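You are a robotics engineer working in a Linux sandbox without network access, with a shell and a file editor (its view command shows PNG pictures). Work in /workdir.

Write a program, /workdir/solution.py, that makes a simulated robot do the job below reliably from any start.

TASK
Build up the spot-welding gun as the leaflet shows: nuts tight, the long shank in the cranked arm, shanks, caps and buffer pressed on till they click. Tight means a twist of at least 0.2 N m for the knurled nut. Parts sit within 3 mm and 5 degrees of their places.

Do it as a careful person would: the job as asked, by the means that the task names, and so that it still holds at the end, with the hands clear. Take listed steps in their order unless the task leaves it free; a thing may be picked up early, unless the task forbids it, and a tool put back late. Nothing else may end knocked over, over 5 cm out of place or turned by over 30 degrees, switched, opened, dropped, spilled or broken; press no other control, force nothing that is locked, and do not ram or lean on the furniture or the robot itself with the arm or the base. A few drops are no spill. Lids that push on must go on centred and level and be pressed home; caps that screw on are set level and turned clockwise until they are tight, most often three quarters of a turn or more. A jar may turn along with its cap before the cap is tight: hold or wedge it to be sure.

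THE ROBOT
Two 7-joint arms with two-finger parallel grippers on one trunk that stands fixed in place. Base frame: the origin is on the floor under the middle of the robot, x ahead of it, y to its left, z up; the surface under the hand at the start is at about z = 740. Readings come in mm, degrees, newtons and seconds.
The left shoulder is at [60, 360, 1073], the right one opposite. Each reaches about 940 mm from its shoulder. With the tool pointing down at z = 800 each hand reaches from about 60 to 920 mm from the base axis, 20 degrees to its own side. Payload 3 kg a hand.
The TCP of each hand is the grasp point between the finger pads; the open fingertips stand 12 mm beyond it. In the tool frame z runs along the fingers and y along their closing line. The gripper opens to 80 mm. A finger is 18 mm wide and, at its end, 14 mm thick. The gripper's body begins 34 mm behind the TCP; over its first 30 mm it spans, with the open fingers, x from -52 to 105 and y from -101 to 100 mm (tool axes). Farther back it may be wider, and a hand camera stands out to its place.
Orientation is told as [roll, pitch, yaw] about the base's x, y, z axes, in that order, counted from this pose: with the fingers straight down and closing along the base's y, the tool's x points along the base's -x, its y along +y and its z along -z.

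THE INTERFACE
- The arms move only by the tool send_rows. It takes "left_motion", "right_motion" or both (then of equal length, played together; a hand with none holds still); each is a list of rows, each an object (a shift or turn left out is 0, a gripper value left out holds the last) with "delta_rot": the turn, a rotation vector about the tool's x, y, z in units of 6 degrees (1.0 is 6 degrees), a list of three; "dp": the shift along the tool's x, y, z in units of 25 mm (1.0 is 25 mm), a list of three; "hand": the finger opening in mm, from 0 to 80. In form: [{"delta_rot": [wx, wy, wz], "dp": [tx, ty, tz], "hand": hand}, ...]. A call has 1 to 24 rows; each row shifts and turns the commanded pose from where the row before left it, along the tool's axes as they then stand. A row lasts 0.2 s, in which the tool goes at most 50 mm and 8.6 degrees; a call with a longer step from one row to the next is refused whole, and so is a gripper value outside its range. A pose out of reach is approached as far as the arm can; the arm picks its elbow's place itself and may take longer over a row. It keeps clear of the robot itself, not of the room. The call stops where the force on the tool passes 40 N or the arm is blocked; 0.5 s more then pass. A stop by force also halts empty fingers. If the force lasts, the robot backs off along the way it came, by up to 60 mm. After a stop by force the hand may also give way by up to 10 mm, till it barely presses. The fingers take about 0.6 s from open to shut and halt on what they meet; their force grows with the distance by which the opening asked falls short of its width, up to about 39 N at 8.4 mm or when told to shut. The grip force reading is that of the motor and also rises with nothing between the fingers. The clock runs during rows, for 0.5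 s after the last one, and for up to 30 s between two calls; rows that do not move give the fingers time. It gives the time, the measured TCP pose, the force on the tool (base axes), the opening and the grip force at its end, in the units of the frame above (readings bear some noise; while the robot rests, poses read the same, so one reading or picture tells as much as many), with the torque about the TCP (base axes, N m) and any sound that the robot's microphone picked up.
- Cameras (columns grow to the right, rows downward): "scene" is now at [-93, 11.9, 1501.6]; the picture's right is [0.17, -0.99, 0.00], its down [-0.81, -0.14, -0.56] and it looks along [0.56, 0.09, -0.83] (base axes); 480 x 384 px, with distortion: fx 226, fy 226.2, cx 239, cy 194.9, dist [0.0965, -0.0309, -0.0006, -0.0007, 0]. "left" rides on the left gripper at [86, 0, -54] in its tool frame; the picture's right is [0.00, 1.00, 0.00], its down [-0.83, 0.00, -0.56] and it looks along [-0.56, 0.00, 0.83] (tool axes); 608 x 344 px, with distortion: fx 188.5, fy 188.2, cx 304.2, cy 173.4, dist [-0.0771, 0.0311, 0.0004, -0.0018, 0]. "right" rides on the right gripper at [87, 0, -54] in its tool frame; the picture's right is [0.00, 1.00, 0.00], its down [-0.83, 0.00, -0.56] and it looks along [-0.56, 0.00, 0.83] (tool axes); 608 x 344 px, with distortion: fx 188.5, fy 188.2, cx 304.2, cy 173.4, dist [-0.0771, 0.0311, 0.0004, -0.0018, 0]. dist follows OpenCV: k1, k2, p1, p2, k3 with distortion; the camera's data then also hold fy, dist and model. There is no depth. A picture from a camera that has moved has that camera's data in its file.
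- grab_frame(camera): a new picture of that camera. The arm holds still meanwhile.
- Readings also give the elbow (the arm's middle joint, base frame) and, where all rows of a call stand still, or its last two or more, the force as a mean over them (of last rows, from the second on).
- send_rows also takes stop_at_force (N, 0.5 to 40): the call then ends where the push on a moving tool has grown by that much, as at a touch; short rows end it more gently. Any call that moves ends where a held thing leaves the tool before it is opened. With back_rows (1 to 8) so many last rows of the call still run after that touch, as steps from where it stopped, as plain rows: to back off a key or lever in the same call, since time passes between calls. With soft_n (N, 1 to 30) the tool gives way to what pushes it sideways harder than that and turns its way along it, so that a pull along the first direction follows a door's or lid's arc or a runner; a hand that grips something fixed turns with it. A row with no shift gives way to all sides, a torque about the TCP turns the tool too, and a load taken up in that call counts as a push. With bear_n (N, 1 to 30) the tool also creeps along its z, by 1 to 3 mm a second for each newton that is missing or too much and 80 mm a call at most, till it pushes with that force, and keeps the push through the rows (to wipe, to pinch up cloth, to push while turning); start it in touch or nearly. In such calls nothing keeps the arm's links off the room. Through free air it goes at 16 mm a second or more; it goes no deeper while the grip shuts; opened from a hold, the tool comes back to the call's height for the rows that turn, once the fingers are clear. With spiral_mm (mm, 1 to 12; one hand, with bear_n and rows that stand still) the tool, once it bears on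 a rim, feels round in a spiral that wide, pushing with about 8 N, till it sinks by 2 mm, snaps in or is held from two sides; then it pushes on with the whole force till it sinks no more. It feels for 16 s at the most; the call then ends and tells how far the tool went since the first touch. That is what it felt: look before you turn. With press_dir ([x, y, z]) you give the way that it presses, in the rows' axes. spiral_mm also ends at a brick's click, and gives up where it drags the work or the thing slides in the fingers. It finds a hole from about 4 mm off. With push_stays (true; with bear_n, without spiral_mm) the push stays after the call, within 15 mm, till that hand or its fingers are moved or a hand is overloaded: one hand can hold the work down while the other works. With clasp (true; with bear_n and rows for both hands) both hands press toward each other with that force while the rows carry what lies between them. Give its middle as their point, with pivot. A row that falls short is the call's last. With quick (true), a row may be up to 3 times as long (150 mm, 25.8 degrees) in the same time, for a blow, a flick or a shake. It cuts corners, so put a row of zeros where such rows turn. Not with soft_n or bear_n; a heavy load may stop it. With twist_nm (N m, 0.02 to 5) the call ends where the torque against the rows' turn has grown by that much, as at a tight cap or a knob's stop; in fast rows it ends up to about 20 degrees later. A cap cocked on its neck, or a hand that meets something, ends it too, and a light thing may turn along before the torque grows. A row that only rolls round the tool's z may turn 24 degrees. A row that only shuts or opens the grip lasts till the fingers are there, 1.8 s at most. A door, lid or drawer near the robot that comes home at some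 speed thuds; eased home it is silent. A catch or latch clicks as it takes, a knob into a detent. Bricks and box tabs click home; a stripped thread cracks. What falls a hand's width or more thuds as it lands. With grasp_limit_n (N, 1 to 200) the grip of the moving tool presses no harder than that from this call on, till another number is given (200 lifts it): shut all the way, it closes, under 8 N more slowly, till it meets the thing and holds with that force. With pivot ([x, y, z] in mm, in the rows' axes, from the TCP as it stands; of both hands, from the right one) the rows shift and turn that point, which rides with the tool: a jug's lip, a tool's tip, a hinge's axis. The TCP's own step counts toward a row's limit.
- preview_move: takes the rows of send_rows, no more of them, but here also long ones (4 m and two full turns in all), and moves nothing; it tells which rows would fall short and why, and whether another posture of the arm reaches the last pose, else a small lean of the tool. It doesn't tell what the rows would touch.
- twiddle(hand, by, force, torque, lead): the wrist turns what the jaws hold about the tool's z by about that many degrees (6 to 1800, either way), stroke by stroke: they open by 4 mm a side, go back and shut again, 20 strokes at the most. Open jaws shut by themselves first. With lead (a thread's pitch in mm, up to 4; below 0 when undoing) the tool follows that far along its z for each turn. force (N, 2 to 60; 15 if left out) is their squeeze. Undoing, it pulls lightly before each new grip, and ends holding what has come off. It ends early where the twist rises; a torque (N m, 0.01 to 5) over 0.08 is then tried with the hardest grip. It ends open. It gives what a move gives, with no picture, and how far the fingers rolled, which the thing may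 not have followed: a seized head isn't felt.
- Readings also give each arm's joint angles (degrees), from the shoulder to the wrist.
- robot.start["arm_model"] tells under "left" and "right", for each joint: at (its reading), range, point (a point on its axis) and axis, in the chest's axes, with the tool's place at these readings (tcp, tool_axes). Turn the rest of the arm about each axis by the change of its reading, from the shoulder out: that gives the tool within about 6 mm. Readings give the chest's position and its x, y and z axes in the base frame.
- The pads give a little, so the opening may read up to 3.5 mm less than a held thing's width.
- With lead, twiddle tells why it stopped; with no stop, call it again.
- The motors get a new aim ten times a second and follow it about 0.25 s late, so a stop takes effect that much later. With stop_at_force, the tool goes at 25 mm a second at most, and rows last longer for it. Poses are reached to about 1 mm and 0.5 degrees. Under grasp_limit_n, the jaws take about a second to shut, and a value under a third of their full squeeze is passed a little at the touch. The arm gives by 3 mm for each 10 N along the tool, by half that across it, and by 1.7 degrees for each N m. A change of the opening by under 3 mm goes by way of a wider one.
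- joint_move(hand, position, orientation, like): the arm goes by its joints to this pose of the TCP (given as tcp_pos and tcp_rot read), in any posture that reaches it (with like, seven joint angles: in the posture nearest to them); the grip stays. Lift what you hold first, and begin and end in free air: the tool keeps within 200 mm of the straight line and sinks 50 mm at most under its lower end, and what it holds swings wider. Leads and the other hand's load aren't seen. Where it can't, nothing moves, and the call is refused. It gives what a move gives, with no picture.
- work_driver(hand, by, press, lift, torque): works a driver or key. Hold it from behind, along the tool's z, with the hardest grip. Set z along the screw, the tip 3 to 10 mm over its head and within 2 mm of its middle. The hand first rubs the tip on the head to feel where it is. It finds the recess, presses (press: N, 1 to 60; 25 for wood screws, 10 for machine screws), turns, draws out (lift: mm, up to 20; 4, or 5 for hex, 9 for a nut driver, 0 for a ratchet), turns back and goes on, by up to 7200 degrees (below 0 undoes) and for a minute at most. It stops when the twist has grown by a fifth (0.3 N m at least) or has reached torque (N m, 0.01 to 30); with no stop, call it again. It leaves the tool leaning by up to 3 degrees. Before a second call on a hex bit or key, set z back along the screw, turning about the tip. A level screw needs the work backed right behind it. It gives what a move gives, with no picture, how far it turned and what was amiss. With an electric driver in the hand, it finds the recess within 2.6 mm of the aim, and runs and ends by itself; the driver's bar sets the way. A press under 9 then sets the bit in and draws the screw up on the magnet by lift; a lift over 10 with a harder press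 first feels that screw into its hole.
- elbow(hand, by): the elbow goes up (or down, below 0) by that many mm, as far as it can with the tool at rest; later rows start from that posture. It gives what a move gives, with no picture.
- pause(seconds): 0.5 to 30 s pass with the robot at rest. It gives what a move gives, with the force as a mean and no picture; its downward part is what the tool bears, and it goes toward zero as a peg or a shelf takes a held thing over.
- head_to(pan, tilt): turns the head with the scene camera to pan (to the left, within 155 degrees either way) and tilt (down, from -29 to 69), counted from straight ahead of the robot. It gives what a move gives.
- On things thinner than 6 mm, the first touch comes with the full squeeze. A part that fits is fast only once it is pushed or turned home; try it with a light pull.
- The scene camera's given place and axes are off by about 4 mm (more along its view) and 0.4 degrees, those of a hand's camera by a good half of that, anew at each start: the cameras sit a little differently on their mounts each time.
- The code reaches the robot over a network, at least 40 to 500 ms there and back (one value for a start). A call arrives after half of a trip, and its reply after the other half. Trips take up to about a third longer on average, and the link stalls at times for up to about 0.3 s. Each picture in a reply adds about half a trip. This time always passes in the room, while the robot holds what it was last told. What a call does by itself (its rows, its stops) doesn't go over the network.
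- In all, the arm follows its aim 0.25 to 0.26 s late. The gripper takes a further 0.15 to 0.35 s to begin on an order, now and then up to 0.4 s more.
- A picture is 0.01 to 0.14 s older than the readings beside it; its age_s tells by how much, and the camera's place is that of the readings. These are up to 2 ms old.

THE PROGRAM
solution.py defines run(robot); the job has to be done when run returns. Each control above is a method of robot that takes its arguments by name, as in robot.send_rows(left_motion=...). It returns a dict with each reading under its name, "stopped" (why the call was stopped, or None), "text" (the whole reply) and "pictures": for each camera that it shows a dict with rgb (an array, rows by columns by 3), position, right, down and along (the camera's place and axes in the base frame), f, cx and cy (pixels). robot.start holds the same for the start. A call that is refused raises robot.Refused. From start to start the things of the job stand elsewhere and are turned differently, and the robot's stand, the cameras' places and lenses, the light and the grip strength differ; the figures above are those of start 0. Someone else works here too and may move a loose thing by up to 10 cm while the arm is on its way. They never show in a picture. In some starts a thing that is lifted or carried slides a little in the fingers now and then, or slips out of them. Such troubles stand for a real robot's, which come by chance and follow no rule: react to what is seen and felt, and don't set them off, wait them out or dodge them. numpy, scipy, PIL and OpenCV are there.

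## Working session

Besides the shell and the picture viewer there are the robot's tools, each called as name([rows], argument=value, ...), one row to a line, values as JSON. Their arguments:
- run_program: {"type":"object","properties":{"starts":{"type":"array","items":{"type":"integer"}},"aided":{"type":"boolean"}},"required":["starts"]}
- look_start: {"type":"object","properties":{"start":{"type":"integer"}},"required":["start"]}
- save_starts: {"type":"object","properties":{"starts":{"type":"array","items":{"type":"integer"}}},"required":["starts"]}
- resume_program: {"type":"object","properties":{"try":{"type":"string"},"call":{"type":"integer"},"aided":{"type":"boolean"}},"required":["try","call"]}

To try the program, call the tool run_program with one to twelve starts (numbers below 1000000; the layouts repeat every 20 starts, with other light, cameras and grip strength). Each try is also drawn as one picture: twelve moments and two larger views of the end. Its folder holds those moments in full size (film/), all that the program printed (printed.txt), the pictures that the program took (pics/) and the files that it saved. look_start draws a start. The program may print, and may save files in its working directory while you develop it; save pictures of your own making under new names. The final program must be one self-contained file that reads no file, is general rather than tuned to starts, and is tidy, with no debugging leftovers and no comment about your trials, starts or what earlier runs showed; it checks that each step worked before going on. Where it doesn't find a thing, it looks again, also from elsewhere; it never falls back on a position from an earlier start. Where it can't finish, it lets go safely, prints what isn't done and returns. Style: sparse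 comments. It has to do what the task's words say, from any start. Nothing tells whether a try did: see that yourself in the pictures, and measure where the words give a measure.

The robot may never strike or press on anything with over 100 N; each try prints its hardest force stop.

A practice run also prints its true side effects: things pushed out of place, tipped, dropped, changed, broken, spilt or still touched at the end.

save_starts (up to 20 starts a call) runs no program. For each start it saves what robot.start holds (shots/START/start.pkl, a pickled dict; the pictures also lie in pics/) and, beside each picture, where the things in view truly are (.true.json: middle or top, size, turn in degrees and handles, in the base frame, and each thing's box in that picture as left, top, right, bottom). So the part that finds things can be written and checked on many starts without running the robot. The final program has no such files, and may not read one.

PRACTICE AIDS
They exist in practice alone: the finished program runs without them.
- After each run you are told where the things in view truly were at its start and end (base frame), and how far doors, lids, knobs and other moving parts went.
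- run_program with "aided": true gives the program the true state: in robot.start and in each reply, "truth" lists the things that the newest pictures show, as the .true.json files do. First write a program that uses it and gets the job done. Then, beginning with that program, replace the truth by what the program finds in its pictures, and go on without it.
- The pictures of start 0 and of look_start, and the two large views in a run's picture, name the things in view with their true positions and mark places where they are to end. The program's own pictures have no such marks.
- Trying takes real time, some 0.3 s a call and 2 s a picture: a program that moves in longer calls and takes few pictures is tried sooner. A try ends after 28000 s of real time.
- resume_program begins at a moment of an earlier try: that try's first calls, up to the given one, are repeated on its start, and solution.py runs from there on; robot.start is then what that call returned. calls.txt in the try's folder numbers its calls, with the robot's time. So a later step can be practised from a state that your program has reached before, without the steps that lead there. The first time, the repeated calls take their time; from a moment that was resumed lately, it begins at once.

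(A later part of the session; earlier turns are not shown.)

```bash
cd /workdir && cat src/m_job.py src/n_hands.py
```

```text
# ---------------------------------------------------------------- getting about and keeping track

# Points of the gun frame to look at: x, y, z, the camera's distance and its swing round the point.
CALIBRATION_LOOKS = {
    'left': [(-20, -40, 35, 250, 0), (-20, -60, 35, 165, 60), (20, -20, 35, 190, -65), (-60, 0, 35, 175, 170)],
    'right': [(120, -40, 35, 250, 0), (60, -70, 35, 170, -55), (180, 0, 35, 200, 70), (300, 0, 35, 170, -170)],
}
SURVEY_LOOKS = {
    'left': [(-230, 90, 0, 230, 0), (-450, 80, 0, 240, 0), (-470, -150, 0, 240, 0), (-250, -150, 0, 230, 0), (-40, -210, 0, 230, 0)],
    'right': [(240, 150, 0, 220, 0), (450, 130, 0, 230, 0), (480, -80, 0, 230, 0), (330, -60, 0, 190, 0), (430, -270, 0, 230, 0),
              (260, -230, 0, 220, 0), (100, -190, 0, 220, 0)],
}


class Unfinished(Exception):
    pass


class Station:
    """The two arms, and what they have seen of the bench."""

    def __init__(self, robot):
        self.robot, self.sounds = robot, []
        self.arms = [Arm(robot, name, self.sounds) for name in ('left', 'right')]
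        self.bench = None

    def park(self, arm):
        goal = tool_pose((310, 540 * arm.side, 1040), -10 * arm.side)
        if not arm.parked:
            arm.parked = self.go(arm, goal) if self.bench else arm.send(eased(arm.arc(arm.aim, goal), 42))

    def travel(self, arm, goal, gap=None):
        """Takes the arm to the goal, with the other out of the way. Without a gap the fingers stay as they are."""
        self.park(self.arms[arm is self.arms[0]])
        arm.parked = False
        return self.go(arm, goal, gap)

    def go(self, arm, goal, gap=None):
        for failed in (False, True):
            rise, onward = route(self.bench, arm, goal, max(arm.gap, gap or 0))
            if not arm.send(rise):
                break
            if failed or abs(arm.joints[2]) > 70 or abs(arm.joints[4]) > 100:
                self.unwind(arm)
                onward = sum(route(self.bench, arm, goal, max(arm.gap, gap or 0)), [])
            if not arm.lost_load and arm.send(onward, gap):
                return apart(arm.aim, goal) < 3 or arm.line(goal)
            if arm.lost_load:
                return False
        arm.mishaps.append(goal)
        return False

    def unwind(self, arm):
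        """Takes the arm high up and, by its joints, into its usual posture."""
        arm.line(at_height(arm.aim, 1120))
        if arm.pose[2, 3] > 1060 and not arm.lost_load:
            with contextlib.suppress(self.robot.Refused):
                arm.call('joint_move', position=[340, 540 * arm.side, 1120], orientation=[0, 0, -10 * arm.side],
                         like=[-33 * arm.side, -35, 0, 145, 0, 70, -43 * arm.side])

    def look_at(self, arm, point, distance, swing=0):
        pose = vantage(self.bench, arm, point, distance, swing)[1]
        return [arm.look()] if pose is not None and self.travel(arm, pose, 80) else []

    def tour(self, arm, looks, extra_swing=0):
        return [view for *point, distance, swing in looks
                for view in self.look_at(arm, apply(self.bench.gun, point), distance, swing + extra_swing)]

    def look_round(self, point, distance, swings):
        def cost(arm):
            return vantage(self.bench, arm, point, distance)[0] + arm.parked / 2 + norm(point - arm.shoulder) / 300

        for arm in sorted(self.arms, key=cost):
            views = [view for swing in swings for view in self.look_at(arm, point, distance, swing)]
            if views:
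                break
        return views

    def survey(self):
        for arm in self.arms:
            self.park(arm)
        scene = View(self.robot.grab_frame(camera='scene')['pictures']['scene'])
        scene.balance = bench_colour([scene])
        self.bench = Bench(*find_fixtures([scene]))
        bench, views = self.bench, []
        for arm in self.arms[::-1]:
            own = self.tour(arm, CALIBRATION_LOOKS[arm.name] + SURVEY_LOOKS[arm.name])
            arm.balance = bench_colour(own)
            for view in own:
                view.balance = arm.balance
            if not views:
                bench.gun, bench.tray = closer_pose(own, GUN_PROBES, bench.gun), closer_pose(own, TRAY_PROBES, bench.tray)
            _, gun, tray = calibrate(own, bench.gun, bench.tray)
            arm.mount, gun, tray = calibrate(own, best_of_neighbours(own[:4], GUN, gun), tray, (4, 3, 2, 1.5, 1.5))
            if views:
                arm.rebase(bench.gun[:3, 3] - gun[:3, 3], own)
            else:
                bench.gun, bench.tray = gun, tray
            views += own
        bench.leaflet = fit(views, LEAFLET, closer_pose(views, LEAFLET_PROBES, bench.leaflet), (9, 9, 0, 0, 0, 3), (8, 5, 3, 2),
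                            [(GUN, bench.gun)])
        bench.outline = bench_outline(views)
        bench.parts = identify(bench, views, KIT, bench.gun[:3, 3], 800)

    def missing(self):
        return list((collections.Counter(KIT) - collections.Counter(p.name for p in self.bench.parts)).elements())

    def review(self, views, centre, reach, sure):
        """Forgets the loose parts that are no longer where they were, and looks for all that are missing."""
        bench = self.bench
        loose, bench.parts = bench.loose(), [p for p in bench.parts if p.step]
        for view in views:
            view.expect(bench.things())
        for part in loose:
            near = [v for v in nearest_views(views, part.centre, 3) if norm(v.eye - part.centre) < 280]
            if len(near) < 2 or refined(near, part.name, part.pose, 3)[1] > 0.3:
                bench.parts.append(part)
        if self.missing():
            for part in identify(bench, views, self.missing(), centre, reach, 112, sure):
                part.just_found = part.strayed = True
                bench.parts.append(part)

    def search(self, name, point):
        """Looks for a missing part round the point, then ever wider."""
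        count = self.missing().count(name)
        views = self.look_round(point, 170, (0, 75, -75))
        self.review(views, point, 130, 0.5)
        if self.missing().count(name) == count:
            for angle in range(0, 360, 72):
                views += self.look_round(point + 110 * across(angle), 190, (angle / 2 - 72,))
            self.review(views, point, 240, 0.5)
        for swing in (0, 70):
            if self.missing().count(name) == count:
                for arm in self.arms:
                    views += self.tour(arm, SURVEY_LOOKS[arm.name] + CALIBRATION_LOOKS[arm.name][1:], swing)
                self.review(views, self.bench.gun[:3, 3], 800, 0)

    def find_again(self, part):
        self.bench.parts.remove(part)
        self.search(part.name, np.r_[part.centre[:2], min(part.centre[2], BENCH_LEVEL + 35)])

    def glance(self, arm, without=None):
        return arm.look().expect(self.bench.things(without))

    def register(self, view, name):
        """Measures how the fitted part of that name, which may turn a little on its studs, lies now."""
        if name != 'gun':
            host = self.bench.fitted(name)
            view.expect(self.bench.things(host))
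            self.bench.move_host(host, fit([view], host.shape, host.pose, (0.5, 0.5, 0, 0, 0, 2), (7, 5, 3, 2, 1.5), about=host.pose))


# ---------------------------------------------------------------- taking, sliding and setting down

HOVER = 45


def gone_by(part, pose):
    return norm(apply(pose, part.shape.points) - apply(part.pose, part.shape.points)).max()


def approach(station, arm, part, tool, gap):
    """Goes over a loose part and looks at it. Gives the tool's pose as corrected by the look, or None."""
    if not station.travel(arm, shift(0, 0, HOVER) @ tool, gap):
        arm.mishaps.append(tool)
        return None
    pose, quality = refined([station.glance(arm, part)], part.name, part.pose, 3)
    trusted, part.just_found = part.just_found, False
    if quality > 0.4 and gone_by(part, pose) < 6:
        pose = between(part.pose, pose, 0.35 if gone_by(part, pose) < 2.2 else 1)
        tool, part.pose = pose @ inv(part.pose) @ tool, pose
    elif not trusted:
        return station.find_again(part)
    return tool


def come_down(arm, tool, height=18):
    """Lowers the hand to the pose, true to the readings over the last stretch, and tells whether nothing was in the way."""
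    over = shift(0, 0, height) @ tool
    if arm.feel(over[:3, 3] - arm.aim[:3, 3], 6, 5) > 3:
        return False
    arm.settle(over, 0.7)
    return arm.feel(tool[:3, 3] - arm.pose[:3, 3], 5) < 3


def take(station, grip):
    arm, part = grip.arm, grip.part
    tool = approach(station, arm, part, grip.tool, grip.opening)
    if tool is None:
        return False
    if come_down(arm, tool):
        arm.grip(0)
        if -4.5 < arm.gap - grip.width < 3.5:
            view = station.glance(arm, part)
            off = inv(view.tool) @ tool
            pose = view.tool @ shift(off[0, 3], 0, off[2, 3]) @ turn(Y, rotvec(off)[1]) @ grip.held
            spread = (0.3, 1, 1.5, 0, 0, 0) if part.name in ROUND else (1.5, 1.5, 0.3, 0, 0, 3)
            seen = fit([view], part.shape, pose, spread, (4, 2.5, 1.5, 1.5), about=pose @ shift(part.shape.centre))
            grip.quality = match([view], part.shape, seen)
            part.pose = seen if grip.quality > 0.25 else pose
            grip.held, arm.load = inv(view.tool) @ part.pose, grip
            return True
        arm.grip(grip.opening)
    arm.mishaps.append(tool)
    arm.nudge(HOVER * Z)
    station.find_again(part)
    return False


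def let_go(arm, room=7):
    grip, arm.load = arm.load, None
    grip.part.pose = arm.pose @ grip.held
    arm.grip(grip.width + room)
    arm.nudge(35 * Z)


def still_held(station, arm):
    """If the part has slipped out of the fingers, looks for it below."""
    if not arm.lost_load:
        return True
    part, arm.load = arm.load.part, None
    part.pose = arm.pose @ shift(-part.shape.centre)
    station.find_again(part)
    return False


def check_hold(station, view, grip):
    """Measures how the part sits in the fingers now, and tells whether that is sure."""
    part = grip.part
    view.expect(station.bench.things(part))
    part.pose = view.tool @ grip.held
    pinch = at(*apply(view.tool, (0, 0, 7)), heading(view.tool[:3, 1]) - 90)
    wobble = 0 if part.name in ROUND else 5 if part.name == 'shunt' else 1.5

    def tried(slide, tip):
        return shift(0, 0, -slide) @ pinch @ turn(Y, tip) @ inv(pinch) @ part.pose

    def fitted(slide, tip):
        pose = fit([view], part.shape, tried(slide, tip), (0.5, 0.5, 2.5, wobble, 4, wobble), (5, 3, 2, 1.5), about=pinch)
        return match([view], part.shape, pose) - slide / 300 - min(abs(tip), 20) / 400, pose

    quality, pose = fitted(0, 0)
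    if quality < 0.8 * grip.quality:
        guesses = sorted(itertools.product((0, 3, 6, 10), range(-56, 57, 4)), key=lambda g: -paint_score([view], part.shape, tried(*g)))
        quality, pose = max([(quality, pose)] + [fitted(*g) for g in guesses[:8] + [(3, 0), (6, 0)]], key=lambda o: o[0])
    if quality < 0.45 * grip.quality:
        return False
    if part.name not in ROUND or gone_by(part, pose) > 1.5:
        part.pose, grip.held = pose, inv(view.tool) @ pose
    return True


def set_down(station, arm, target):
    """Puts the held part on a free spot, the right way up if it can, and looks how it came to lie."""
    grip, bench = arm.load, station.bench
    part = grip.part
    cost, pose, rest = best_set_down(bench, station.arms, grip, grip.held, target,
                                     lambda: min(onward_cost(bench, station.arms, part, target), 40))
    if pose is None:
        pose = rest = anywhere(bench, station.arms, grip)
    arrived = station.travel(arm, shift(0, 0, 22) @ pose @ inv(grip.held))
    if still_held(station, arm):
        arm.feel(-25 * Z if arrived else (BENCH_LEVEL - arm.pose[2, 3]) * Z, 3, 2)
        let_go(arm, 12)
        station.find_again(part)


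def drag(station, part, arm, tool, move):
    tool = approach(station, arm, part, tool, 2)
    if tool is not None:
        if come_down(arm, shift(0, 0, 8) @ tool, 10) and abs(arm.feel(-14 * Z, 4) - 6) < 4.5:
            arm.nudge(move[:3, 3], step=8, bear_n=6, press_dir=(-arm.aim[2, :3]).tolist())
            part.pose = move @ part.pose
        else:
            arm.mishaps.append(tool)
        arm.nudge(HOVER * Z)
        station.find_again(part)
```

```bash
cd /workdir && cat src/p_fit.py x9.py hook.py
```

```text
# ---------------------------------------------------------------- fitting the parts

PITCH = 1.25
THREAD = 7.6
RUN_IN = 9
CLICK_FORCE = 13


def bring(station, arm, step):
    """Carries the held part to just before its seat. Gives its pose when seated and how far over that to let go."""
    grip, bench = arm.load, station.bench
    for _ in range(3):
        target = bench.seat(step)
        _, pose, drop = best_way_in(grip, grip.held, target, bench.obstacles(target[:3, 3], 330, grip.part))
        if pose is None:
            break
        spin, entry = inv(target) @ pose, shift(0, 0, step.gates[0] + RUN_IN)
        planned = pose @ entry @ inv(grip.held)
        aside = 14 * planned[:3, 0] * (1, 1, 0) * (step.fixing == 'screw')
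        if not station.travel(arm, shift(aside + 15 * Z) @ planned):
            break
        view = arm.look()
        grip.part.pose = view.tool @ grip.held
        station.register(view, step.host)
        if not check_hold(station, view, grip):
            arm.mishaps.append(pose @ inv(grip.held))
            break
        pose = bench.seat(step) @ spin
        before = pose @ entry @ inv(grip.held)
        if norm(rotvec(inv(planned) @ before)) < 4:
            arm.line(shift(aside + 12 * Z) @ before)
            if arm.feel(-12 * Z) > 2 or aside.any() and arm.feel(-aside, pace=5) > 2:
                break
            arm.settle(before, 0.7, grip.held[:3, 3], pose[:3, 2])
            return pose, drop
    return None, 0


def next_spot(centre, misses):
    """The likeliest place of a hole that was expected at the centre."""
    spots = centre + level_grid(-3.5, 3.5, -3.5, 3.5, 0, 0.5)[..., :2].reshape(-1, 2)
    odds = np.exp(-0.5 * (norm(spots - centre) / 1.6) ** 2)
    for miss in misses:
        odds *= 1 - 0.9 * np.exp(-(norm(spots - miss) / 1.1) ** 4)
    return spots[odds.argmax()]


def push_on(arm, step, pose, drop, firmness):
    """Slides the held part onto its seat in short steps. It gives way sideways, and tries other spots where it sticks."""
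    axes, held = pose[:3, :3], arm.load.held
    home = THREAD if step.fixing == 'screw' else drop
    # A long part tips in the fingers when it is forced.
    gentle = firmness * np.clip(170 / SHAPES[step.name].radius, 1.7, 5)
    gates, misses, pressed = [home, *step.gates], [], 0
    centre = spot = np.zeros(2)
    rest = arm.inch()
    for _ in range(160):
        place, force = (inv(pose) @ arm.pose @ held)[:3, 3], (arm.force - rest) @ axes
        height, push = place[2], force[2]
        ahead = min([max(height - gate - 3, 0) for gate in gates if height > gate - 3] + [6])
        pressed = pressed + push / (10 if ahead else gentle) if push > (10 if ahead else gentle) else 0
        if arm.lost_load or height < (home + 0.7 if drop else home - 6) or len(misses) > 11:
            break
        if misses and height < gates[-1] - 4:
            centre, misses = spot, []
        if height < step.gates[-1] - 3 or 'snap' in arm.sounds:
            home_soon = arm.sounds[-1:] == ['snap'] if step.fixing == 'click' else height < home + 2.5
            if push > (3.5 if home_soon else 11):
                break
        elif pressed > 2:
            misses.append(place[:2])
            gates.append(height)
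            spot = next_spot(centre, misses)
            arm.inch(axes @ (0, 0, 2.5 + push / 3.3), axes @ (*np.clip(spot - place[:2], -1.8, 1.8), 0))
            continue
        if norm(force[:2]) > 1.6:
            spot = place[:2] + 0.18 * force[:2]
        arm.inch(axes @ (*np.clip(0.55 * (spot - place[:2]), -1.5, 1.5), -(0.9 if push > gentle else max(ahead, 1.3))))
    if arm.lost_load or not home - 6 < height < home + 4.5:
        return False
    arm.ease(rest, 2 if step.fixing == 'click' else 4)
    return True


def lies_flat(station, arm, pose):
    """Looks, before a long part is let go, whether it has tipped on its way down."""
    part = arm.load.part
    if part.name not in HEAVY or not check_hold(station, arm.look(), arm.load):
        return True
    return (inv(pose) @ part.pose)[2, 3] < 4 and angle_between(part.pose[:3, 2], Z) < 5


def best_hand(station, tools, width, slack, without=None):
    """The arm, pose and opening that suit best of the given (cost, pose) pairs."""
    around = station.bench.obstacles(tools[0][1][:3, 3], 300, without)
    options = []
    for cost, tool in tools:
        room, opening = room_cost(around, BENCH_LEVEL, tool, width, slack)
        options += [(cost + room + effort(arm, tool) + arm.awkwardness(tool) + arm.parked, arm, tool, opening) for arm in station.arms]
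    return (cheapest(options) + [(np.inf, None, None, None)])[0][1:]


def press_home(station, part, step):
    """Presses a part along its axis with a shut fingertip till it has to have clicked. Gives the arm that did it."""
    seat = station.bench.seat(step)
    axis, face = seat[:3, 2], apply(seat, (0, 0, part.shape.points[:, 2].max()))
    part.pose, tools = seat @ shift(0, 0, 2), []
    for yaw, lead in itertools.product(range(0, 360, 30 if axis[2] > 0.5 else 180), (8, 6.5, 5, 4, 3.2)):
        tool = tool_pose(face + lead * axis, heading(axis) + yaw)
        flank = axis @ tool[:3, 0]
        tools.append((0, tool @ shift(9 * flank, -7, 6 * abs(flank) - 12)))
    arm, tool, _ = best_hand(station, tools, 0, (0,))
    if arm is None or not station.travel(arm, shift(0, 0, 30) @ tool, 0):
        return None
    push = 0
    if come_down(arm, tool):
        rest = arm.inch()
        for _ in range(30):
            push = (arm.inch(-(0.8 if push > 1.5 else 1.4) * axis) - rest) @ axis
            if push > CLICK_FORCE or (tool - arm.pose)[:3, 3] @ axis > 15:
                break
        arm.ease(rest)
        arm.inch(1.5 * axis)
    arm.nudge(30 * Z)
    return arm if push > CLICK_FORCE else None


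def click_home(station, arm, part, step):
    """A cap may seem to click when its shank does, so it is always pressed."""
    for _ in range(3):
        if arm and step.name != 'cap' and station.sounds[-1:] == ['snap']:
            break
        arm = press_home(station, part, step)
        if station.sounds[-1:] != ['pop']:
            break
    return arm


def swing_crank(station):
    """Brings the link hole over the cylinder's eye, by shutting the fingers on the arm's end where that belongs."""
    bench = station.bench
    crank, eye = bench.fitted('cranked arm'), apply(bench.gun, (*LINK, 0))
    for attempt in range(4):
        for view in station.look_round(apply(crank.pose, (-70, 35, 20)), 170, (40 * attempt,)):
            station.register(view, crank.name)
        pivot = crank.pose[:3, 3]
        angle = wrap(heading(eye - pivot) - heading(apply(crank.pose, (*LINK, 0)) - pivot))
        if abs(angle) < 0.9:
            return
        goal = turned_about(crank.pose, pivot, Z, np.clip(angle, -6, 6))
        tools = [(0, tool_pose(apply(goal, (-174.2, 36, 18)), heading(goal[:3, 0]) + yaw)) for yaw in (0, 180)]
        arm, tool, opening = best_hand(station, tools, 24, (12 + 6.2 * min(abs(angle), 6),))
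        if arm and station.travel(arm, shift(0, 0, 30) @ tool, opening):
            if come_down(arm, tool):
                arm.send([arm.aim] * 4, 21)
                arm.grip(34)
                bench.move_host(crank, goal)
            arm.nudge(30 * Z)


def inspect(station, views, part, step, seat):
    """Checks that the part is on its seat; if not, it counts as loose again."""
    quality, pose = height_seen(views, part.shape, seat, step.gates[0])
    if gone_by(part, pose) > 2.5 or quality < 0.35:
        more = station.look_round(apply(seat, part.shape.centre), 130, (60, -60))
        views += [view.expect(station.bench.things(part)) for view in more]
        quality, pose = height_seen(views, part.shape, seat, step.gates[0])
    if quality < 0.25:
        station.find_again(part)
    elif gone_by(part, pose) < 2.8:
        return True
    part.pose = pose
    return False


def widest_sweep(arm, around, top):
    """The tool's place for turning a nut with this top, and the yaws between which the open fingers have room."""
    yaws = arm.polar(shift(top))[1] - 45 * arm.side + np.arange(-140, 141, 5)
    best = None, [0]
    for bite in (9, 6.5, 4.5, 3.5):
        place = top + (12 - bite) * Z
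        free = [around.clearance(hand_bulk(34), tool_pose(place, yaw)) > 1.3 and arm.strain(tool_pose(place, yaw)) < 1 for yaw in yaws]
        sweep = max(([yaws[i] for i in group] for ok, group in itertools.groupby(range(len(yaws)), free.__getitem__) if ok),
                    key=len, default=[])
        if len(sweep) > 1.5 * len(best[1]):
            best = place, sweep
    return best[0], best[1][-1], best[1][0]


def roll_to(arm, yaw, pace=23, **options):
    start, angle = arm.aim, arm.polar(arm.aim)[2] - yaw
    count = int(abs(angle) / pace) + 1
    return arm.send([start @ turn(Z, angle * (i + 1) / count) for i in range(count)], **options)


def tighten(station, nut, step):
    """Runs the nut down its stud stroke by stroke, and pulls it up with the full grip. Gives the arm that did it."""
    bench = station.bench

    def top(turned):
        return apply(bench.seat(step), (0, 0, 14.6 + max(THREAD - turned / 360 * PITCH, 0)))

    around = bench.obstacles(top(0), 300, nut)
    arm = min(station.arms, key=lambda a: effort(a, tool_pose(top(2000), a.polar(shift(top(0)))[1])) + a.parked / 2)
    turned, twist_wanted = 360 / PITCH * np.clip(THREAD - (nut.pose - bench.seat(step))[2, 3], 0, THREAD), 0.28
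    there = stiff = tight = False
    for _ in range(40):
        place, start, end = widest_sweep(arm, around, top(turned + 280))
        if place is None:
            break
        if not there or not end - 3 < arm.polar(arm.aim)[2] < start + 3:
            if not station.travel(arm, tool_pose(place + 22 * Z, start), 34):
                break
            if step.host != 'gun':
                station.register(arm.look(), step.host)
            place[:2], there = top(0)[:2], True
            arm.feel(place + Z - arm.aim[:3, 3])
            arm.settle(tool_pose(place + Z, start), 0.6)
        else:
            roll_to(arm, start)
            arm.line(tool_pose(place + Z, start))
        arm.send([arm.aim, shift(-Z) @ arm.aim], 0 if stiff else 19)
        if abs(arm.gap - 24.3) > 2.7:
            break
        if stiff:
            tight, stiff = not roll_to(arm, max(end, start - 46), 2, twist_nm=twist_wanted), False
            twist_wanted = max(twist_wanted - 0.035, 0.21)
        else:
            stiff = not roll_to(arm, end, twist_nm=0.15)
            twist_wanted = twist_wanted if stiff else 0.28
        turned += start - arm.polar(arm.pose)[2]
        arm.send([arm.aim], 34)
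        if tight:
            break
    arm.grip(34)
    arm.nudge(35 * Z)
    return arm if tight else None


def make_fast(station, arm, part, step):
    """Tightens or presses a part that is on its seat, and checks it."""
    seat = station.bench.seat(step)
    if step.fixing:
        arm = tighten(station, part, step) if step.fixing == 'screw' else click_home(station, arm, part, step)
        if arm is None:
            station.find_again(part)
            return False
    part.pose = seat
    if not inspect(station, [station.glance(arm, part)] if arm else [], part, step, seat):
        return False
    part.step = step
    return True


def fit_part(station, arm, step):
    grip = arm.load
    for firmness in (1, 2):
        pose, drop = bring(station, arm, step)
        if pose is None:
            break
        station.sounds.clear()
        if not push_on(arm, step, pose, drop, firmness) or not lies_flat(station, arm, pose):
            arm.mishaps.append(pose @ inv(grip.held))
            if arm.lost_load:
                break
            way_out = max(step.gates[0] + RUN_IN - (inv(pose) @ arm.pose @ grip.held)[2, 3], 1)
            if arm.feel(way_out * pose[:3, 2], 14) < RUN_IN:
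                continue
        let_go(arm)
        return make_fast(station, arm, grip.part, step)
    if still_held(station, arm):
        set_down(station, arm, station.bench.seat(step))
    return False


def on_seat(part, step, seat):
    """Whether a loose part has come to lie on its seat, or so near that it only has to be made fast."""
    *aside, height = apply(inv(seat), part.centre) - part.shape.centre
    slack = {None: 2.8, 'screw': THREAD + 3, 'click': step.gates[0] - 2}[step.fixing]
    facing = (inv(seat) @ part.pose).diagonal()
    return np.hypot(*aside) < 3 and -3 < height < slack and facing[2] > 0.99 and (part.name in ROUND or abs(facing[0]) > 0.997)


def clear_ground(station, step):
    """Moves away the loose parts that would come to lie under the part of this step."""
    bench = station.bench
    coming, target = [(SHAPES[step.name], bench.seat(step))], bench.gun @ shift(0, 0, 100)
    for _ in range(5):
        under = [part for part in bench.loose() if part.name != step.name and bench.headroom(part, coming) < 4]
        _, grip = least((np.inf, None), *(plan_relay(bench, station.arms, p, grips(bench, station.arms, p), target) for p in under))
        if grip is None:
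            break
        if take(station, grip):
            set_down(station, grip.arm, target)


def build(station, step):
    bench = station.bench
    bench.step = step
    if step.name in HEAVY:
        clear_ground(station, step)
    for attempt in range(12):
        if step.name in ('small bush', 'pin'):
            swing_crank(station)
        if not bench.loose(step.name):
            station.search(step.name, bench.tray[:3, 3])
        target, parts = bench.seat(step), bench.loose(step.name)
        if not parts:
            raise Unfinished(f'the {step.name} is nowhere to be seen')
        there = [part for part in parts if on_seat(part, step, target)]
        if there and attempt % 4 < 3:
            if make_fast(station, None, there[0], step):
                return
            continue
        cost, action = choose(bench, station.arms, [part for part in parts if part.strayed], target)
        if cost == np.inf:
            cost, action = choose(bench, station.arms, [part for part in parts if not part.strayed], target)
        if cost == np.inf:
            raise Unfinished(f'the hands cannot get at the {step.name}')
        if action[0] == 'drag':
            drag(station, *action[1:])
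        elif take(station, action[1]):
            if action[0] == 'relay':
                set_down(station, action[1].arm, target)
            elif fit_part(station, action[1].arm, step):
                return
    raise Unfinished(f'the {step.name} would not go on')


def run(robot):
    station, to_do = Station(robot), list(STEPS)
    try:
        station.survey()
        while to_do:
            build(station, to_do[0])
            to_do.pop(0)
    except (Unfinished, robot.Refused) as trouble:
        print(f'Stopped: {trouble}. Not fitted: {", ".join(step.name for step in to_do)}.')
    for arm in station.arms:
        if arm.load:
            arm.feel((BENCH_LEVEL - arm.pose[2, 3]) * Z, 3)
            let_go(arm)
        station.park(arm)

HOLDS['cranked arm']=[((*CRANK_STUD,30),across(151),7.6,7,0)]
DROPS.update({'short shank':(1,),'long shank':(1,),'cap':(1,)})
def elbow_drop(arm):
    T=arm.pose; e=np.array(arm.reply[arm.name+'_elbow']); return e
def ladder(arm,limits,tag):
    out=[]
    for n in limits:
        arm.sounds.clear()
        arm.send([arm.aim]*3,0,grasp_limit_n=n); arm.send([arm.aim]*3)
        out.append('%d:%.1f/%.0f%s'%(n,arm.gap,arm.reply[arm.name+'_gripper_force'],''.join(' '+s for s in arm.sounds)))
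    log(' !ladder',tag,' | '.join(out),'F',r1(arm.force))
def pinch_pose(station,part,step):
    bench=station.bench; seat=bench.seat(step)
    socket=bench.fitted(step.host).pose@(FIXED_SOCKET if step.host=='straight arm' else MOVING_SOCKET)
    front,back=part.shape.points[:,2].max()+2,(inv(seat)@socket)[2,3]-8.7
    opening=min(80,front-back+10)
    middle=apply(seat,(0,0,back-max(2.3,(opening-front+back)/2)+opening/2))
    return [((pitch/28)**2,tool_pose(middle,heading(seat[:3,2])-90+half,pitch)@shift(0,0,-6)) for half in (0,180) for pitch in PITCHES[:7]],opening,front-back-2
def pinch(station,part,step,limits,tag,again=(3,6)):
    tools,opening,width=pinch_pose(station,part,step)
    arm,tool,_=best_hand(station,tools,opening,(0,),part)
    k=[i for i,t in enumerate(tools) if t[1] is tool][0]
    station.travel(arm,shift(0,0,35)@tool,opening)
    station.register(arm.look(),step.host)
    tool=pinch_pose(station,part,step)[0][k][1]
    arm.sounds.clear()
    ok=come_down(arm,tool,20)
    log(' !pinch',tag,'width %.1f'%width,'down',ok,arm.sounds,'F',r1(arm.force))
    ladder(arm,limits,tag)
    arm.sounds.clear(); arm.send([arm.aim]*4,opening)
    if again:
        log(' !opened',arm.sounds); ladder(arm,again,'again'); arm.sounds.clear(); arm.send([arm.aim]*4,opening)
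    arm.send([arm.aim],grasp_limit_n=200); arm.nudge(35*Z); log(' !left',arm.sounds)
    return arm
def close_truth(arm,tag):
    arm.look(); log(' !truth',tag,[(t['name'].split()[0],t['centre'],t['tilt']) for t in SP[0].truth if 'electrode' in t['name'] or 'link' in t['name']])
def _mf(station,arm,part,step):
    if step.host!='gun' and step.fixing=='click':
        part.pose=station.bench.seat(step); log(' !after push',station.sounds)
        arm=pinch(station,part,step,(3,5,7,9,12,16,25,39) if step.name=='cap' else (2,4,6,10,20),step.name); part.pose=station.bench.seat(step); part.step=step
        close_truth(arm,'pinched'); return True
    return _mf0(station,arm,part,step)
_mf0=make_fast; make_fast=_mf
def side_push(station,part,step,way):
    seat=station.bench.seat(step); host=station.bench.fitted(step.host).pose
    d=host[:3,0] if way=='x' else -Z
    p=apply(seat,(0,0,9))-d*(8+3)
    tools=[(0,tool_pose(p-9*d*(way=='x'),heading(host[:3,0])+y)@shift(0,0,-12+(5 if way=='x' else 0))) for y in (0,180)]
    arm,tool,_=best_hand(station,tools,0,(0,),part)
    station.travel(arm,shift(0,0,30)@tool,0); come_down(arm,tool); rest=arm.inch(); arm.sounds.clear(); out=[]
    for i in range(16):
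        f=-(arm.inch(0.7*d)-rest)@d; out.append('%.1f/%.1f%s'%((arm.pose-tool)[:3,3]@d,f,''.join(arm.sounds)))
        if arm.sounds or f>14: break
    log(' !side',way,' '.join(out)); arm.sounds.clear(); arm.inch(-3*d,-3*d); arm.nudge(30*Z); log(' !left',arm.sounds); close_truth(arm,'after side')
def pull(station,part,step,z,limit,back):
    seat=station.bench.seat(step); d=seat[:3,2]
    tools=[(0,tool_pose(apply(seat,(0,0,z)),heading(d)+y)@shift(0,0,-8)) for y in (0,180)]
    arm,tool,_=best_hand(station,tools,16,(10,),part)
    station.travel(arm,shift(0,0,30)@tool,26); come_down(arm,tool); arm.settle(tool); rest=arm.inch(); arm.sounds.clear()
    arm.send([arm.aim]*5,0,grasp_limit_n=limit); log(' !gripped',limit,arm.gap,arm.sounds,r1((arm.force-rest)@seat[:3,:3])); arm.sounds.clear(); out=[]
    p0=arm.pose[:3,3].copy()
    def st(s):
        f=(arm.inch(s*d)-rest)@seat[:3,:3]; out.append('%.1f/%s%s'%((arm.pose[:3,3]-p0)@d,r1(f),''.join(arm.sounds))); h=list(arm.sounds); arm.sounds.clear(); return h,f[2]
    for i in range(14):
        h,f=st(0.8)
        if h or (arm.pose[:3,3]-p0)@d>back: break
    while (arm.pose[:3,3]-p0)@d<back and len(out)<24: st(0.8)
    out.append('BACK')
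    for i in range(16):
        if st(-0.8)[1]>6 and (arm.pose[:3,3]-p0)@d<3: break
    arm.ease(rest); log(' !pull',' '.join(out)); arm.send([arm.aim]*3,26); arm.send([arm.aim],grasp_limit_n=200); arm.nudge(30*Z); log(' !left',arm.sounds)
def el(arm,tag):
    a=(r1(arm.joints),r1(arm.reply[arm.name+'_elbow']),SP[0].clock)
    try: arm.call('elbow',by=150)
    except Exception as e: log(' !elbow refused',e)
    log(' !elbow',tag,arm.name,a,'->',r1(arm.joints),r1(arm.reply[arm.name+'_elbow']),SP[0].clock,r1(arm.pose[:3,3]),arm.reply['text'][:150].replace('\n',' '))
_take0=take
def take(station,grip):
    ok=_take0(station,grip)
    if ok and grip.part.name=='cranked arm':
        a=grip.arm; m0=None; a.nudge(40*Z); F=[];M=[]
        for i in range(8): a.inch(); F.append(a.force); M.append(a.reply[a.name+'_moment'])
        F,M=np.mean(F,0),np.mean(M,0); c=a.pose[:3,3]+1000*np.array([-M[1]/F[2],M[0]/F[2],0])
        log(' !com',r1(F),r1(1000*M),r1(apply(inv(a.pose@grip.held),c)),'gap',a.gap)
    return ok
def safe(f):
    def g(*a,**k):
        try: return f(*a,**k)
        except Exception: log(' !error',traceback.format_exc()[-400:].replace('\n',' '))
    return g
side_push,pull,el,close_truth=map(safe,(side_push,pull,el,close_truth))
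def _run(robot):
    st=Station(robot); st.survey(); b=st.bench
    for a in st.arms: el(a,'after survey')
    for k in (0,4,6,7,8,9,16,17,18,19):
        build(st,STEPS[k])
        if k in (6,9):
            for a in st.arms: el(a,'')
    step=STEPS[18]; part=[p for p in b.parts if p.step is step][0]
    side_push(st,part,step,'x'); pinch(st,part,step,(3,6,9,12,20,39),'after side x',(3,))
    side_push(st,part,step,'z'); pinch(st,part,step,(3,6,9,12,20,39),'after side z',(3,))
    pull(st,part,step,8,30,1.0); pinch(st,part,step,(3,6,9,12,20,39),'after pull',(3,))
    pull(st,part,step,8,30,5.0); pinch(st,part,step,(3,6,9,12,20,39),'after long pull',(3,))
    for a in st.arms: st.park(a); el(a,'parked')
    for a in st.arms: st.unwind(a); el(a,'unwound')

import pickle,time,traceback,sys
np.set_printoptions(precision=1,suppress=True,linewidth=170)
LOG=open('log.txt','w'); T0=time.time(); SP=[None]; ITEMS={}; QUIET=[0]
def log(*a): print(*a,file=LOG,flush=True)
def r1(v): return str(np.round(np.asarray(v,float),1).tolist()).replace(', ',' ')
class Spy:
    def __init__(s,r): s.r=r; s.start=r.start; s.Refused=r.Refused; s.n=0; s.pics=0; s.clock=0; SP[0]=s
    def __getattr__(s,name):
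        def f(**k):
            o=getattr(s.r,name)(**k); s.n+=1
            if name!='grab_frame':
                h=k.get('hand') or ('left' if 'left_motion' in k else 'right'); s.clock=o['clock']
                extra={a:str(b)[:200] for a,b in o.items() if not a.startswith(('left','right','chest','head','text','pictures','clock','stops so','truth','stopped in','arm_model')) and b}
                extra.update({a:str(b)[:200] for a,b in o.items() if a.startswith(('the left','the right')) and b})
                log(f"    [{s.n}] {h[0]} {name if name!='send_rows' else len(k[h+'_motion'])} {({a:b for a,b in k.items() if 'motion' not in a and a not in('hand','press_dir')}) or ''} t{o['clock']} {o[h+'_tcp_pos']} r{o[h+'_tcp_rot']} F{o[h+'_force']} M{o[h+'_moment']} gap {o[h+'_finger_gap']} gf {o[h+'_gripper_force']} q{[round(q) for q in o[h+'_joint angles']]} {extra or ''}".replace(', ',' '))
            else: s.last=o['pictures'][k['camera']]; s.truth=o.get('truth') or []; s.truth=s.truth.get('things',[]) if isinstance(s.truth,dict) else s.truth
            if name=='grab_frame' and k['camera']=='scene': pickle.dump(s.last,open(f'scene{s.n}.pkl','wb'))
            return o
        return f
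_look=Arm.look
def look(self):
    v=_look(self); r=self.robot; r.pics+=1; v.number=r.pics; log(f'    [{r.n}] pic {r.pics} {self.name}')
    pic=dict(r.last); pic['rgb']=cv2.imencode('.jpg',np.asarray(pic['rgb'],np.uint8),[1,97,cv2.IMWRITE_JPEG_SAMPLING_FACTOR,cv2.IMWRITE_JPEG_SAMPLING_FACTOR_444])[1]
    b=ST[0].bench
    pickle.dump(dict(truth=r.truth,pic=pic,arm=self.name,tool=v.tool,gap=self.gap,mount=self.mount,bias=self.bias.copy(),balance=self.balance,bench=state(ST[0]) if b.outline else None),open(f'p{r.pics:03d}.pkl','wb'))
    return v
Arm.look=look
ST=[None]
def state(st): return dict(gun=st.bench.gun,tray=st.bench.tray,leaflet=st.bench.leaflet,outline=st.bench.outline.points,parts=[(p.name,p.pose,0,p.step is not None) for p in st.bench.parts],arms={a.name:(a.mount,a.bias,a.balance) for a in st.arms},load={a.name:(a.load.part.name,a.load.held) for a in st.arms if a.load})
def wrap_(owner,name,before=None,after=None,quiet=False):
    f=getattr(owner,name) if owner else globals()[name]
    def g(*a,**k):
        c=before(*a,**k) if before else None
        QUIET[0]+=quiet
        try: o=f(*a,**k)
        finally: QUIET[0]-=quiet
        if after: after(o,c,*a,**k)
        return o
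    if owner: setattr(owner,name,g)
    else: globals()[name]=g
def desc(g): return '%s%d/%d y%d'%(g.arm.name[0].upper(),np.degrees(np.arcsin(g.tool[2,0])),np.degrees(np.arcsin(g.tool[2,1])),heading(g.tool[:3,1])-90)
def tru(name,T):
    c=apply(T,SHAPES[name].centre); w=name.split()
    ts=[t for t in getattr(SP[0],'truth',[]) if 'centre' in t and all(x in t['name'].split() for x in w)]
    if not ts: return ''
    t=min(ts,key=lambda t:norm(t['centre']-c)); return ' <T%s t%d%s>'%(r1(t['centre']-c),t.get('tilt',0),'' if name in ROUND else ' y%.0f'%wrap(t['yaw']-heading(T[:3,0]),180))
def pd(p): return '%s %s t%d'%(p.name,r1(p.centre),angle_between(p.pose[:3,2],Z))+tru(p.name,p.pose)
def keep(views,name,T):
    for v in views: ITEMS.setdefault(v.number,[]).append((name,T,v.T))
    pickle.dump(ITEMS,open('items.pkl','wb'))
def _sv(o,c,st): pickle.dump(state(st),open('survey.pkl','wb')); log('SURVEY gun',r1(st.bench.gun[:3,3]),'missing',st.missing(),'cpu',round(time.process_time()))
wrap_(Station,'survey',lambda st:ST.__setitem__(0,st),_sv,True)
wrap_(None,'build',lambda st,s:log(f'STEP {[x is s for x in STEPS].index(True)} {s.name} t{SP[0].clock} pic{SP[0].pics}'))
wrap_(None,'choose',lambda *a:time.process_time(),lambda o,c,*a:a[2] and log(' choose %.1f'%o[0],o[1] and o[1][0],o[1] and (desc(o[1][1])+' '+pd(o[1][1].part) if o[1][0]!='drag' else r1(o[1][4][:2,3])),'%.0fs'%(time.process_time()-c)))
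def _rf(o,c,views,name,T,doubt):
    if not QUIET[0]: keep(views,name,o[0]); log('  %s p%d q%.2f off'%(sys._getframe(2).f_code.co_name,views[0].number,o[1]),r1(apply(o[0],SHAPES[name].centre)-apply(T,SHAPES[name].centre)),'%.1f'%rotvec(o[0]@inv(T))[2],tru(name,o[0]))
wrap_(None,'refined',None,_rf)
wrap_(Station,'review',lambda st,*a:list(st.bench.parts),lambda o,c,st,views,*a:log(' !review',len(views),'last p%d'%(views[-1].number if views else 0),'forgot',[pd(p) for p in c if p not in st.bench.parts],'found',[pd(p) for p in st.bench.parts if p not in c],'missing',st.missing()),True)
wrap_(Station,'search',lambda st,n,p:log(' !search',n,r1(p)))
wrap_(Station,'travel',None,lambda o,c,st,a,g,*x:o or log(' !travel failed',a.name,r1(g[:3,3]),r1(a.pose[:3,3]),a.reply['stopped']))
def _rg(o,c,st,v,name):
    if name!='gun':
        hp=st.bench.fitted(name).pose; h=inv(st.bench.gun)@hp; keep([v],name,hp)
        log('  register p%d'%v.number,'host %s %.1f'%(r1(h[:3,3]),heading(h[:3,0])),tru(name,hp))
wrap_(Station,'register',None,_rg)
wrap_(Station,'unwind',lambda st,a:log(' !unwind',a.name,r1(a.joints)))
def _ch(o,c,st,v,g):
    d=inv(c)@g.held; keep([v],g.part.name,v.tool@g.held); m=norm(apply(g.held,g.part.shape.centre)-apply(c,g.part.shape.centre))
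    log(' !hold' if not o or m>1.5 else '  hold','p%d'%v.number,o,r1(apply(g.held,g.part.shape.centre)-apply(c,g.part.shape.centre)),r1(rotvec(g.held@inv(c))),tru(g.part.name,v.tool@g.held))
wrap_(None,'check_hold',lambda st,v,g:g.held,_ch)
wrap_(None,'take',None,lambda o,c,st,g:log('  take gap %.1f/%.1f q%.2f'%(g.arm.gap,g.width,g.quality),tru(g.part.name,g.part.pose)) if o else log(' !take failed'))
wrap_(None,'bring',None,lambda o,c,st,a,s:o[0] is None and log(' !bring failed gap',a.gap))
def _po(o,c,a,s,pose,drop,firm):
    e=(inv(pose)@a.pose@a.load.held)[:3,3]
    log('  push' if o and not PECK else ' !push' if o else ' !push failed','calls',SP[0].n-c,'at',r1(e),'drop',drop,'misses',' '.join(PECK),a.sounds,'pitch %.0f'%angle_between(a.pose[:3,2],-Z)); PECK.clear(); POSE[0]=None
PECK=[]; POSE=[None]
def _pb(a,s,pose,*x): POSE[0]=pose; return SP[0].n
wrap_(None,'push_on',_pb,_po)
wrap_(None,'next_spot',None,lambda o,c,centre,m:PECK.append(r1(m[-1])))
def _in(o,c,a,*offs):
    if not offs: REST[0]=o
    if POSE[0] is not None and a.load: log('    . at',r1((inv(POSE[0])@a.pose@a.load.held)[:3,3]),'F',r1((o-REST[0])@POSE[0][:3,:3]),a.sounds or '')
REST=[0]
wrap_(Arm,'inch',None,_in)
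def _hs(o,c,views,shape,seat,top):
    name=next(n for n in SHAPES if SHAPES[n] is shape)
    if not QUIET[0]: keep(views,name,o[1]); log('  seen' if len(views)==1 else ' !seen',[v.number for v in views],'h%.1f q%.2f'%((inv(seat)@o[1])[2,3],o[0]),tru(name,seat))
wrap_(None,'height_seen',None,_hs)
wrap_(None,'lies_flat',None,lambda o,c,*a:o or log(' !not flat'))
wrap_(None,'press_home',None,lambda o,c,st,p,s:log('  press' if o else ' !press failed',o and o.name,st.sounds))
wrap_(None,'swing_crank',lambda st:SP[0].n,lambda o,c,st:log('  swing calls',SP[0].n-c))
wrap_(None,'make_fast',None,lambda o,c,st,a,p,s:log('  fast' if o else ' !not fast',st.sounds))
TURN=[]
def _rt(o,c,a,yaw,pace=23,**k):
    if k: TURN.append('%d%s'%(c-a.polar(a.pose)[2],('' if o else '*')+('' if pace>3 else '#%.2f'%a.reply[a.name+'_moment'][2])))
wrap_(None,'roll_to',lambda a,*x,**k:a.polar(a.aim)[2],_rt)
wrap_(None,'tighten',lambda *a:TURN.clear(),lambda o,c,*a:log('  tighten' if o else ' !tighten failed',o and o.name,sum(int(t.split('*')[0].split('#')[0]) for t in TURN),' '.join(TURN[-4:]),len(TURN)))
wrap_(None,'set_down',lambda *a:log(' !set_down'))
_run=run
def run(robot):
    r=Spy(robot)
    try: _run(r)
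    except Exception: log(traceback.format_exc()); print(traceback.format_exc()[-600:])
    log(*s)
```

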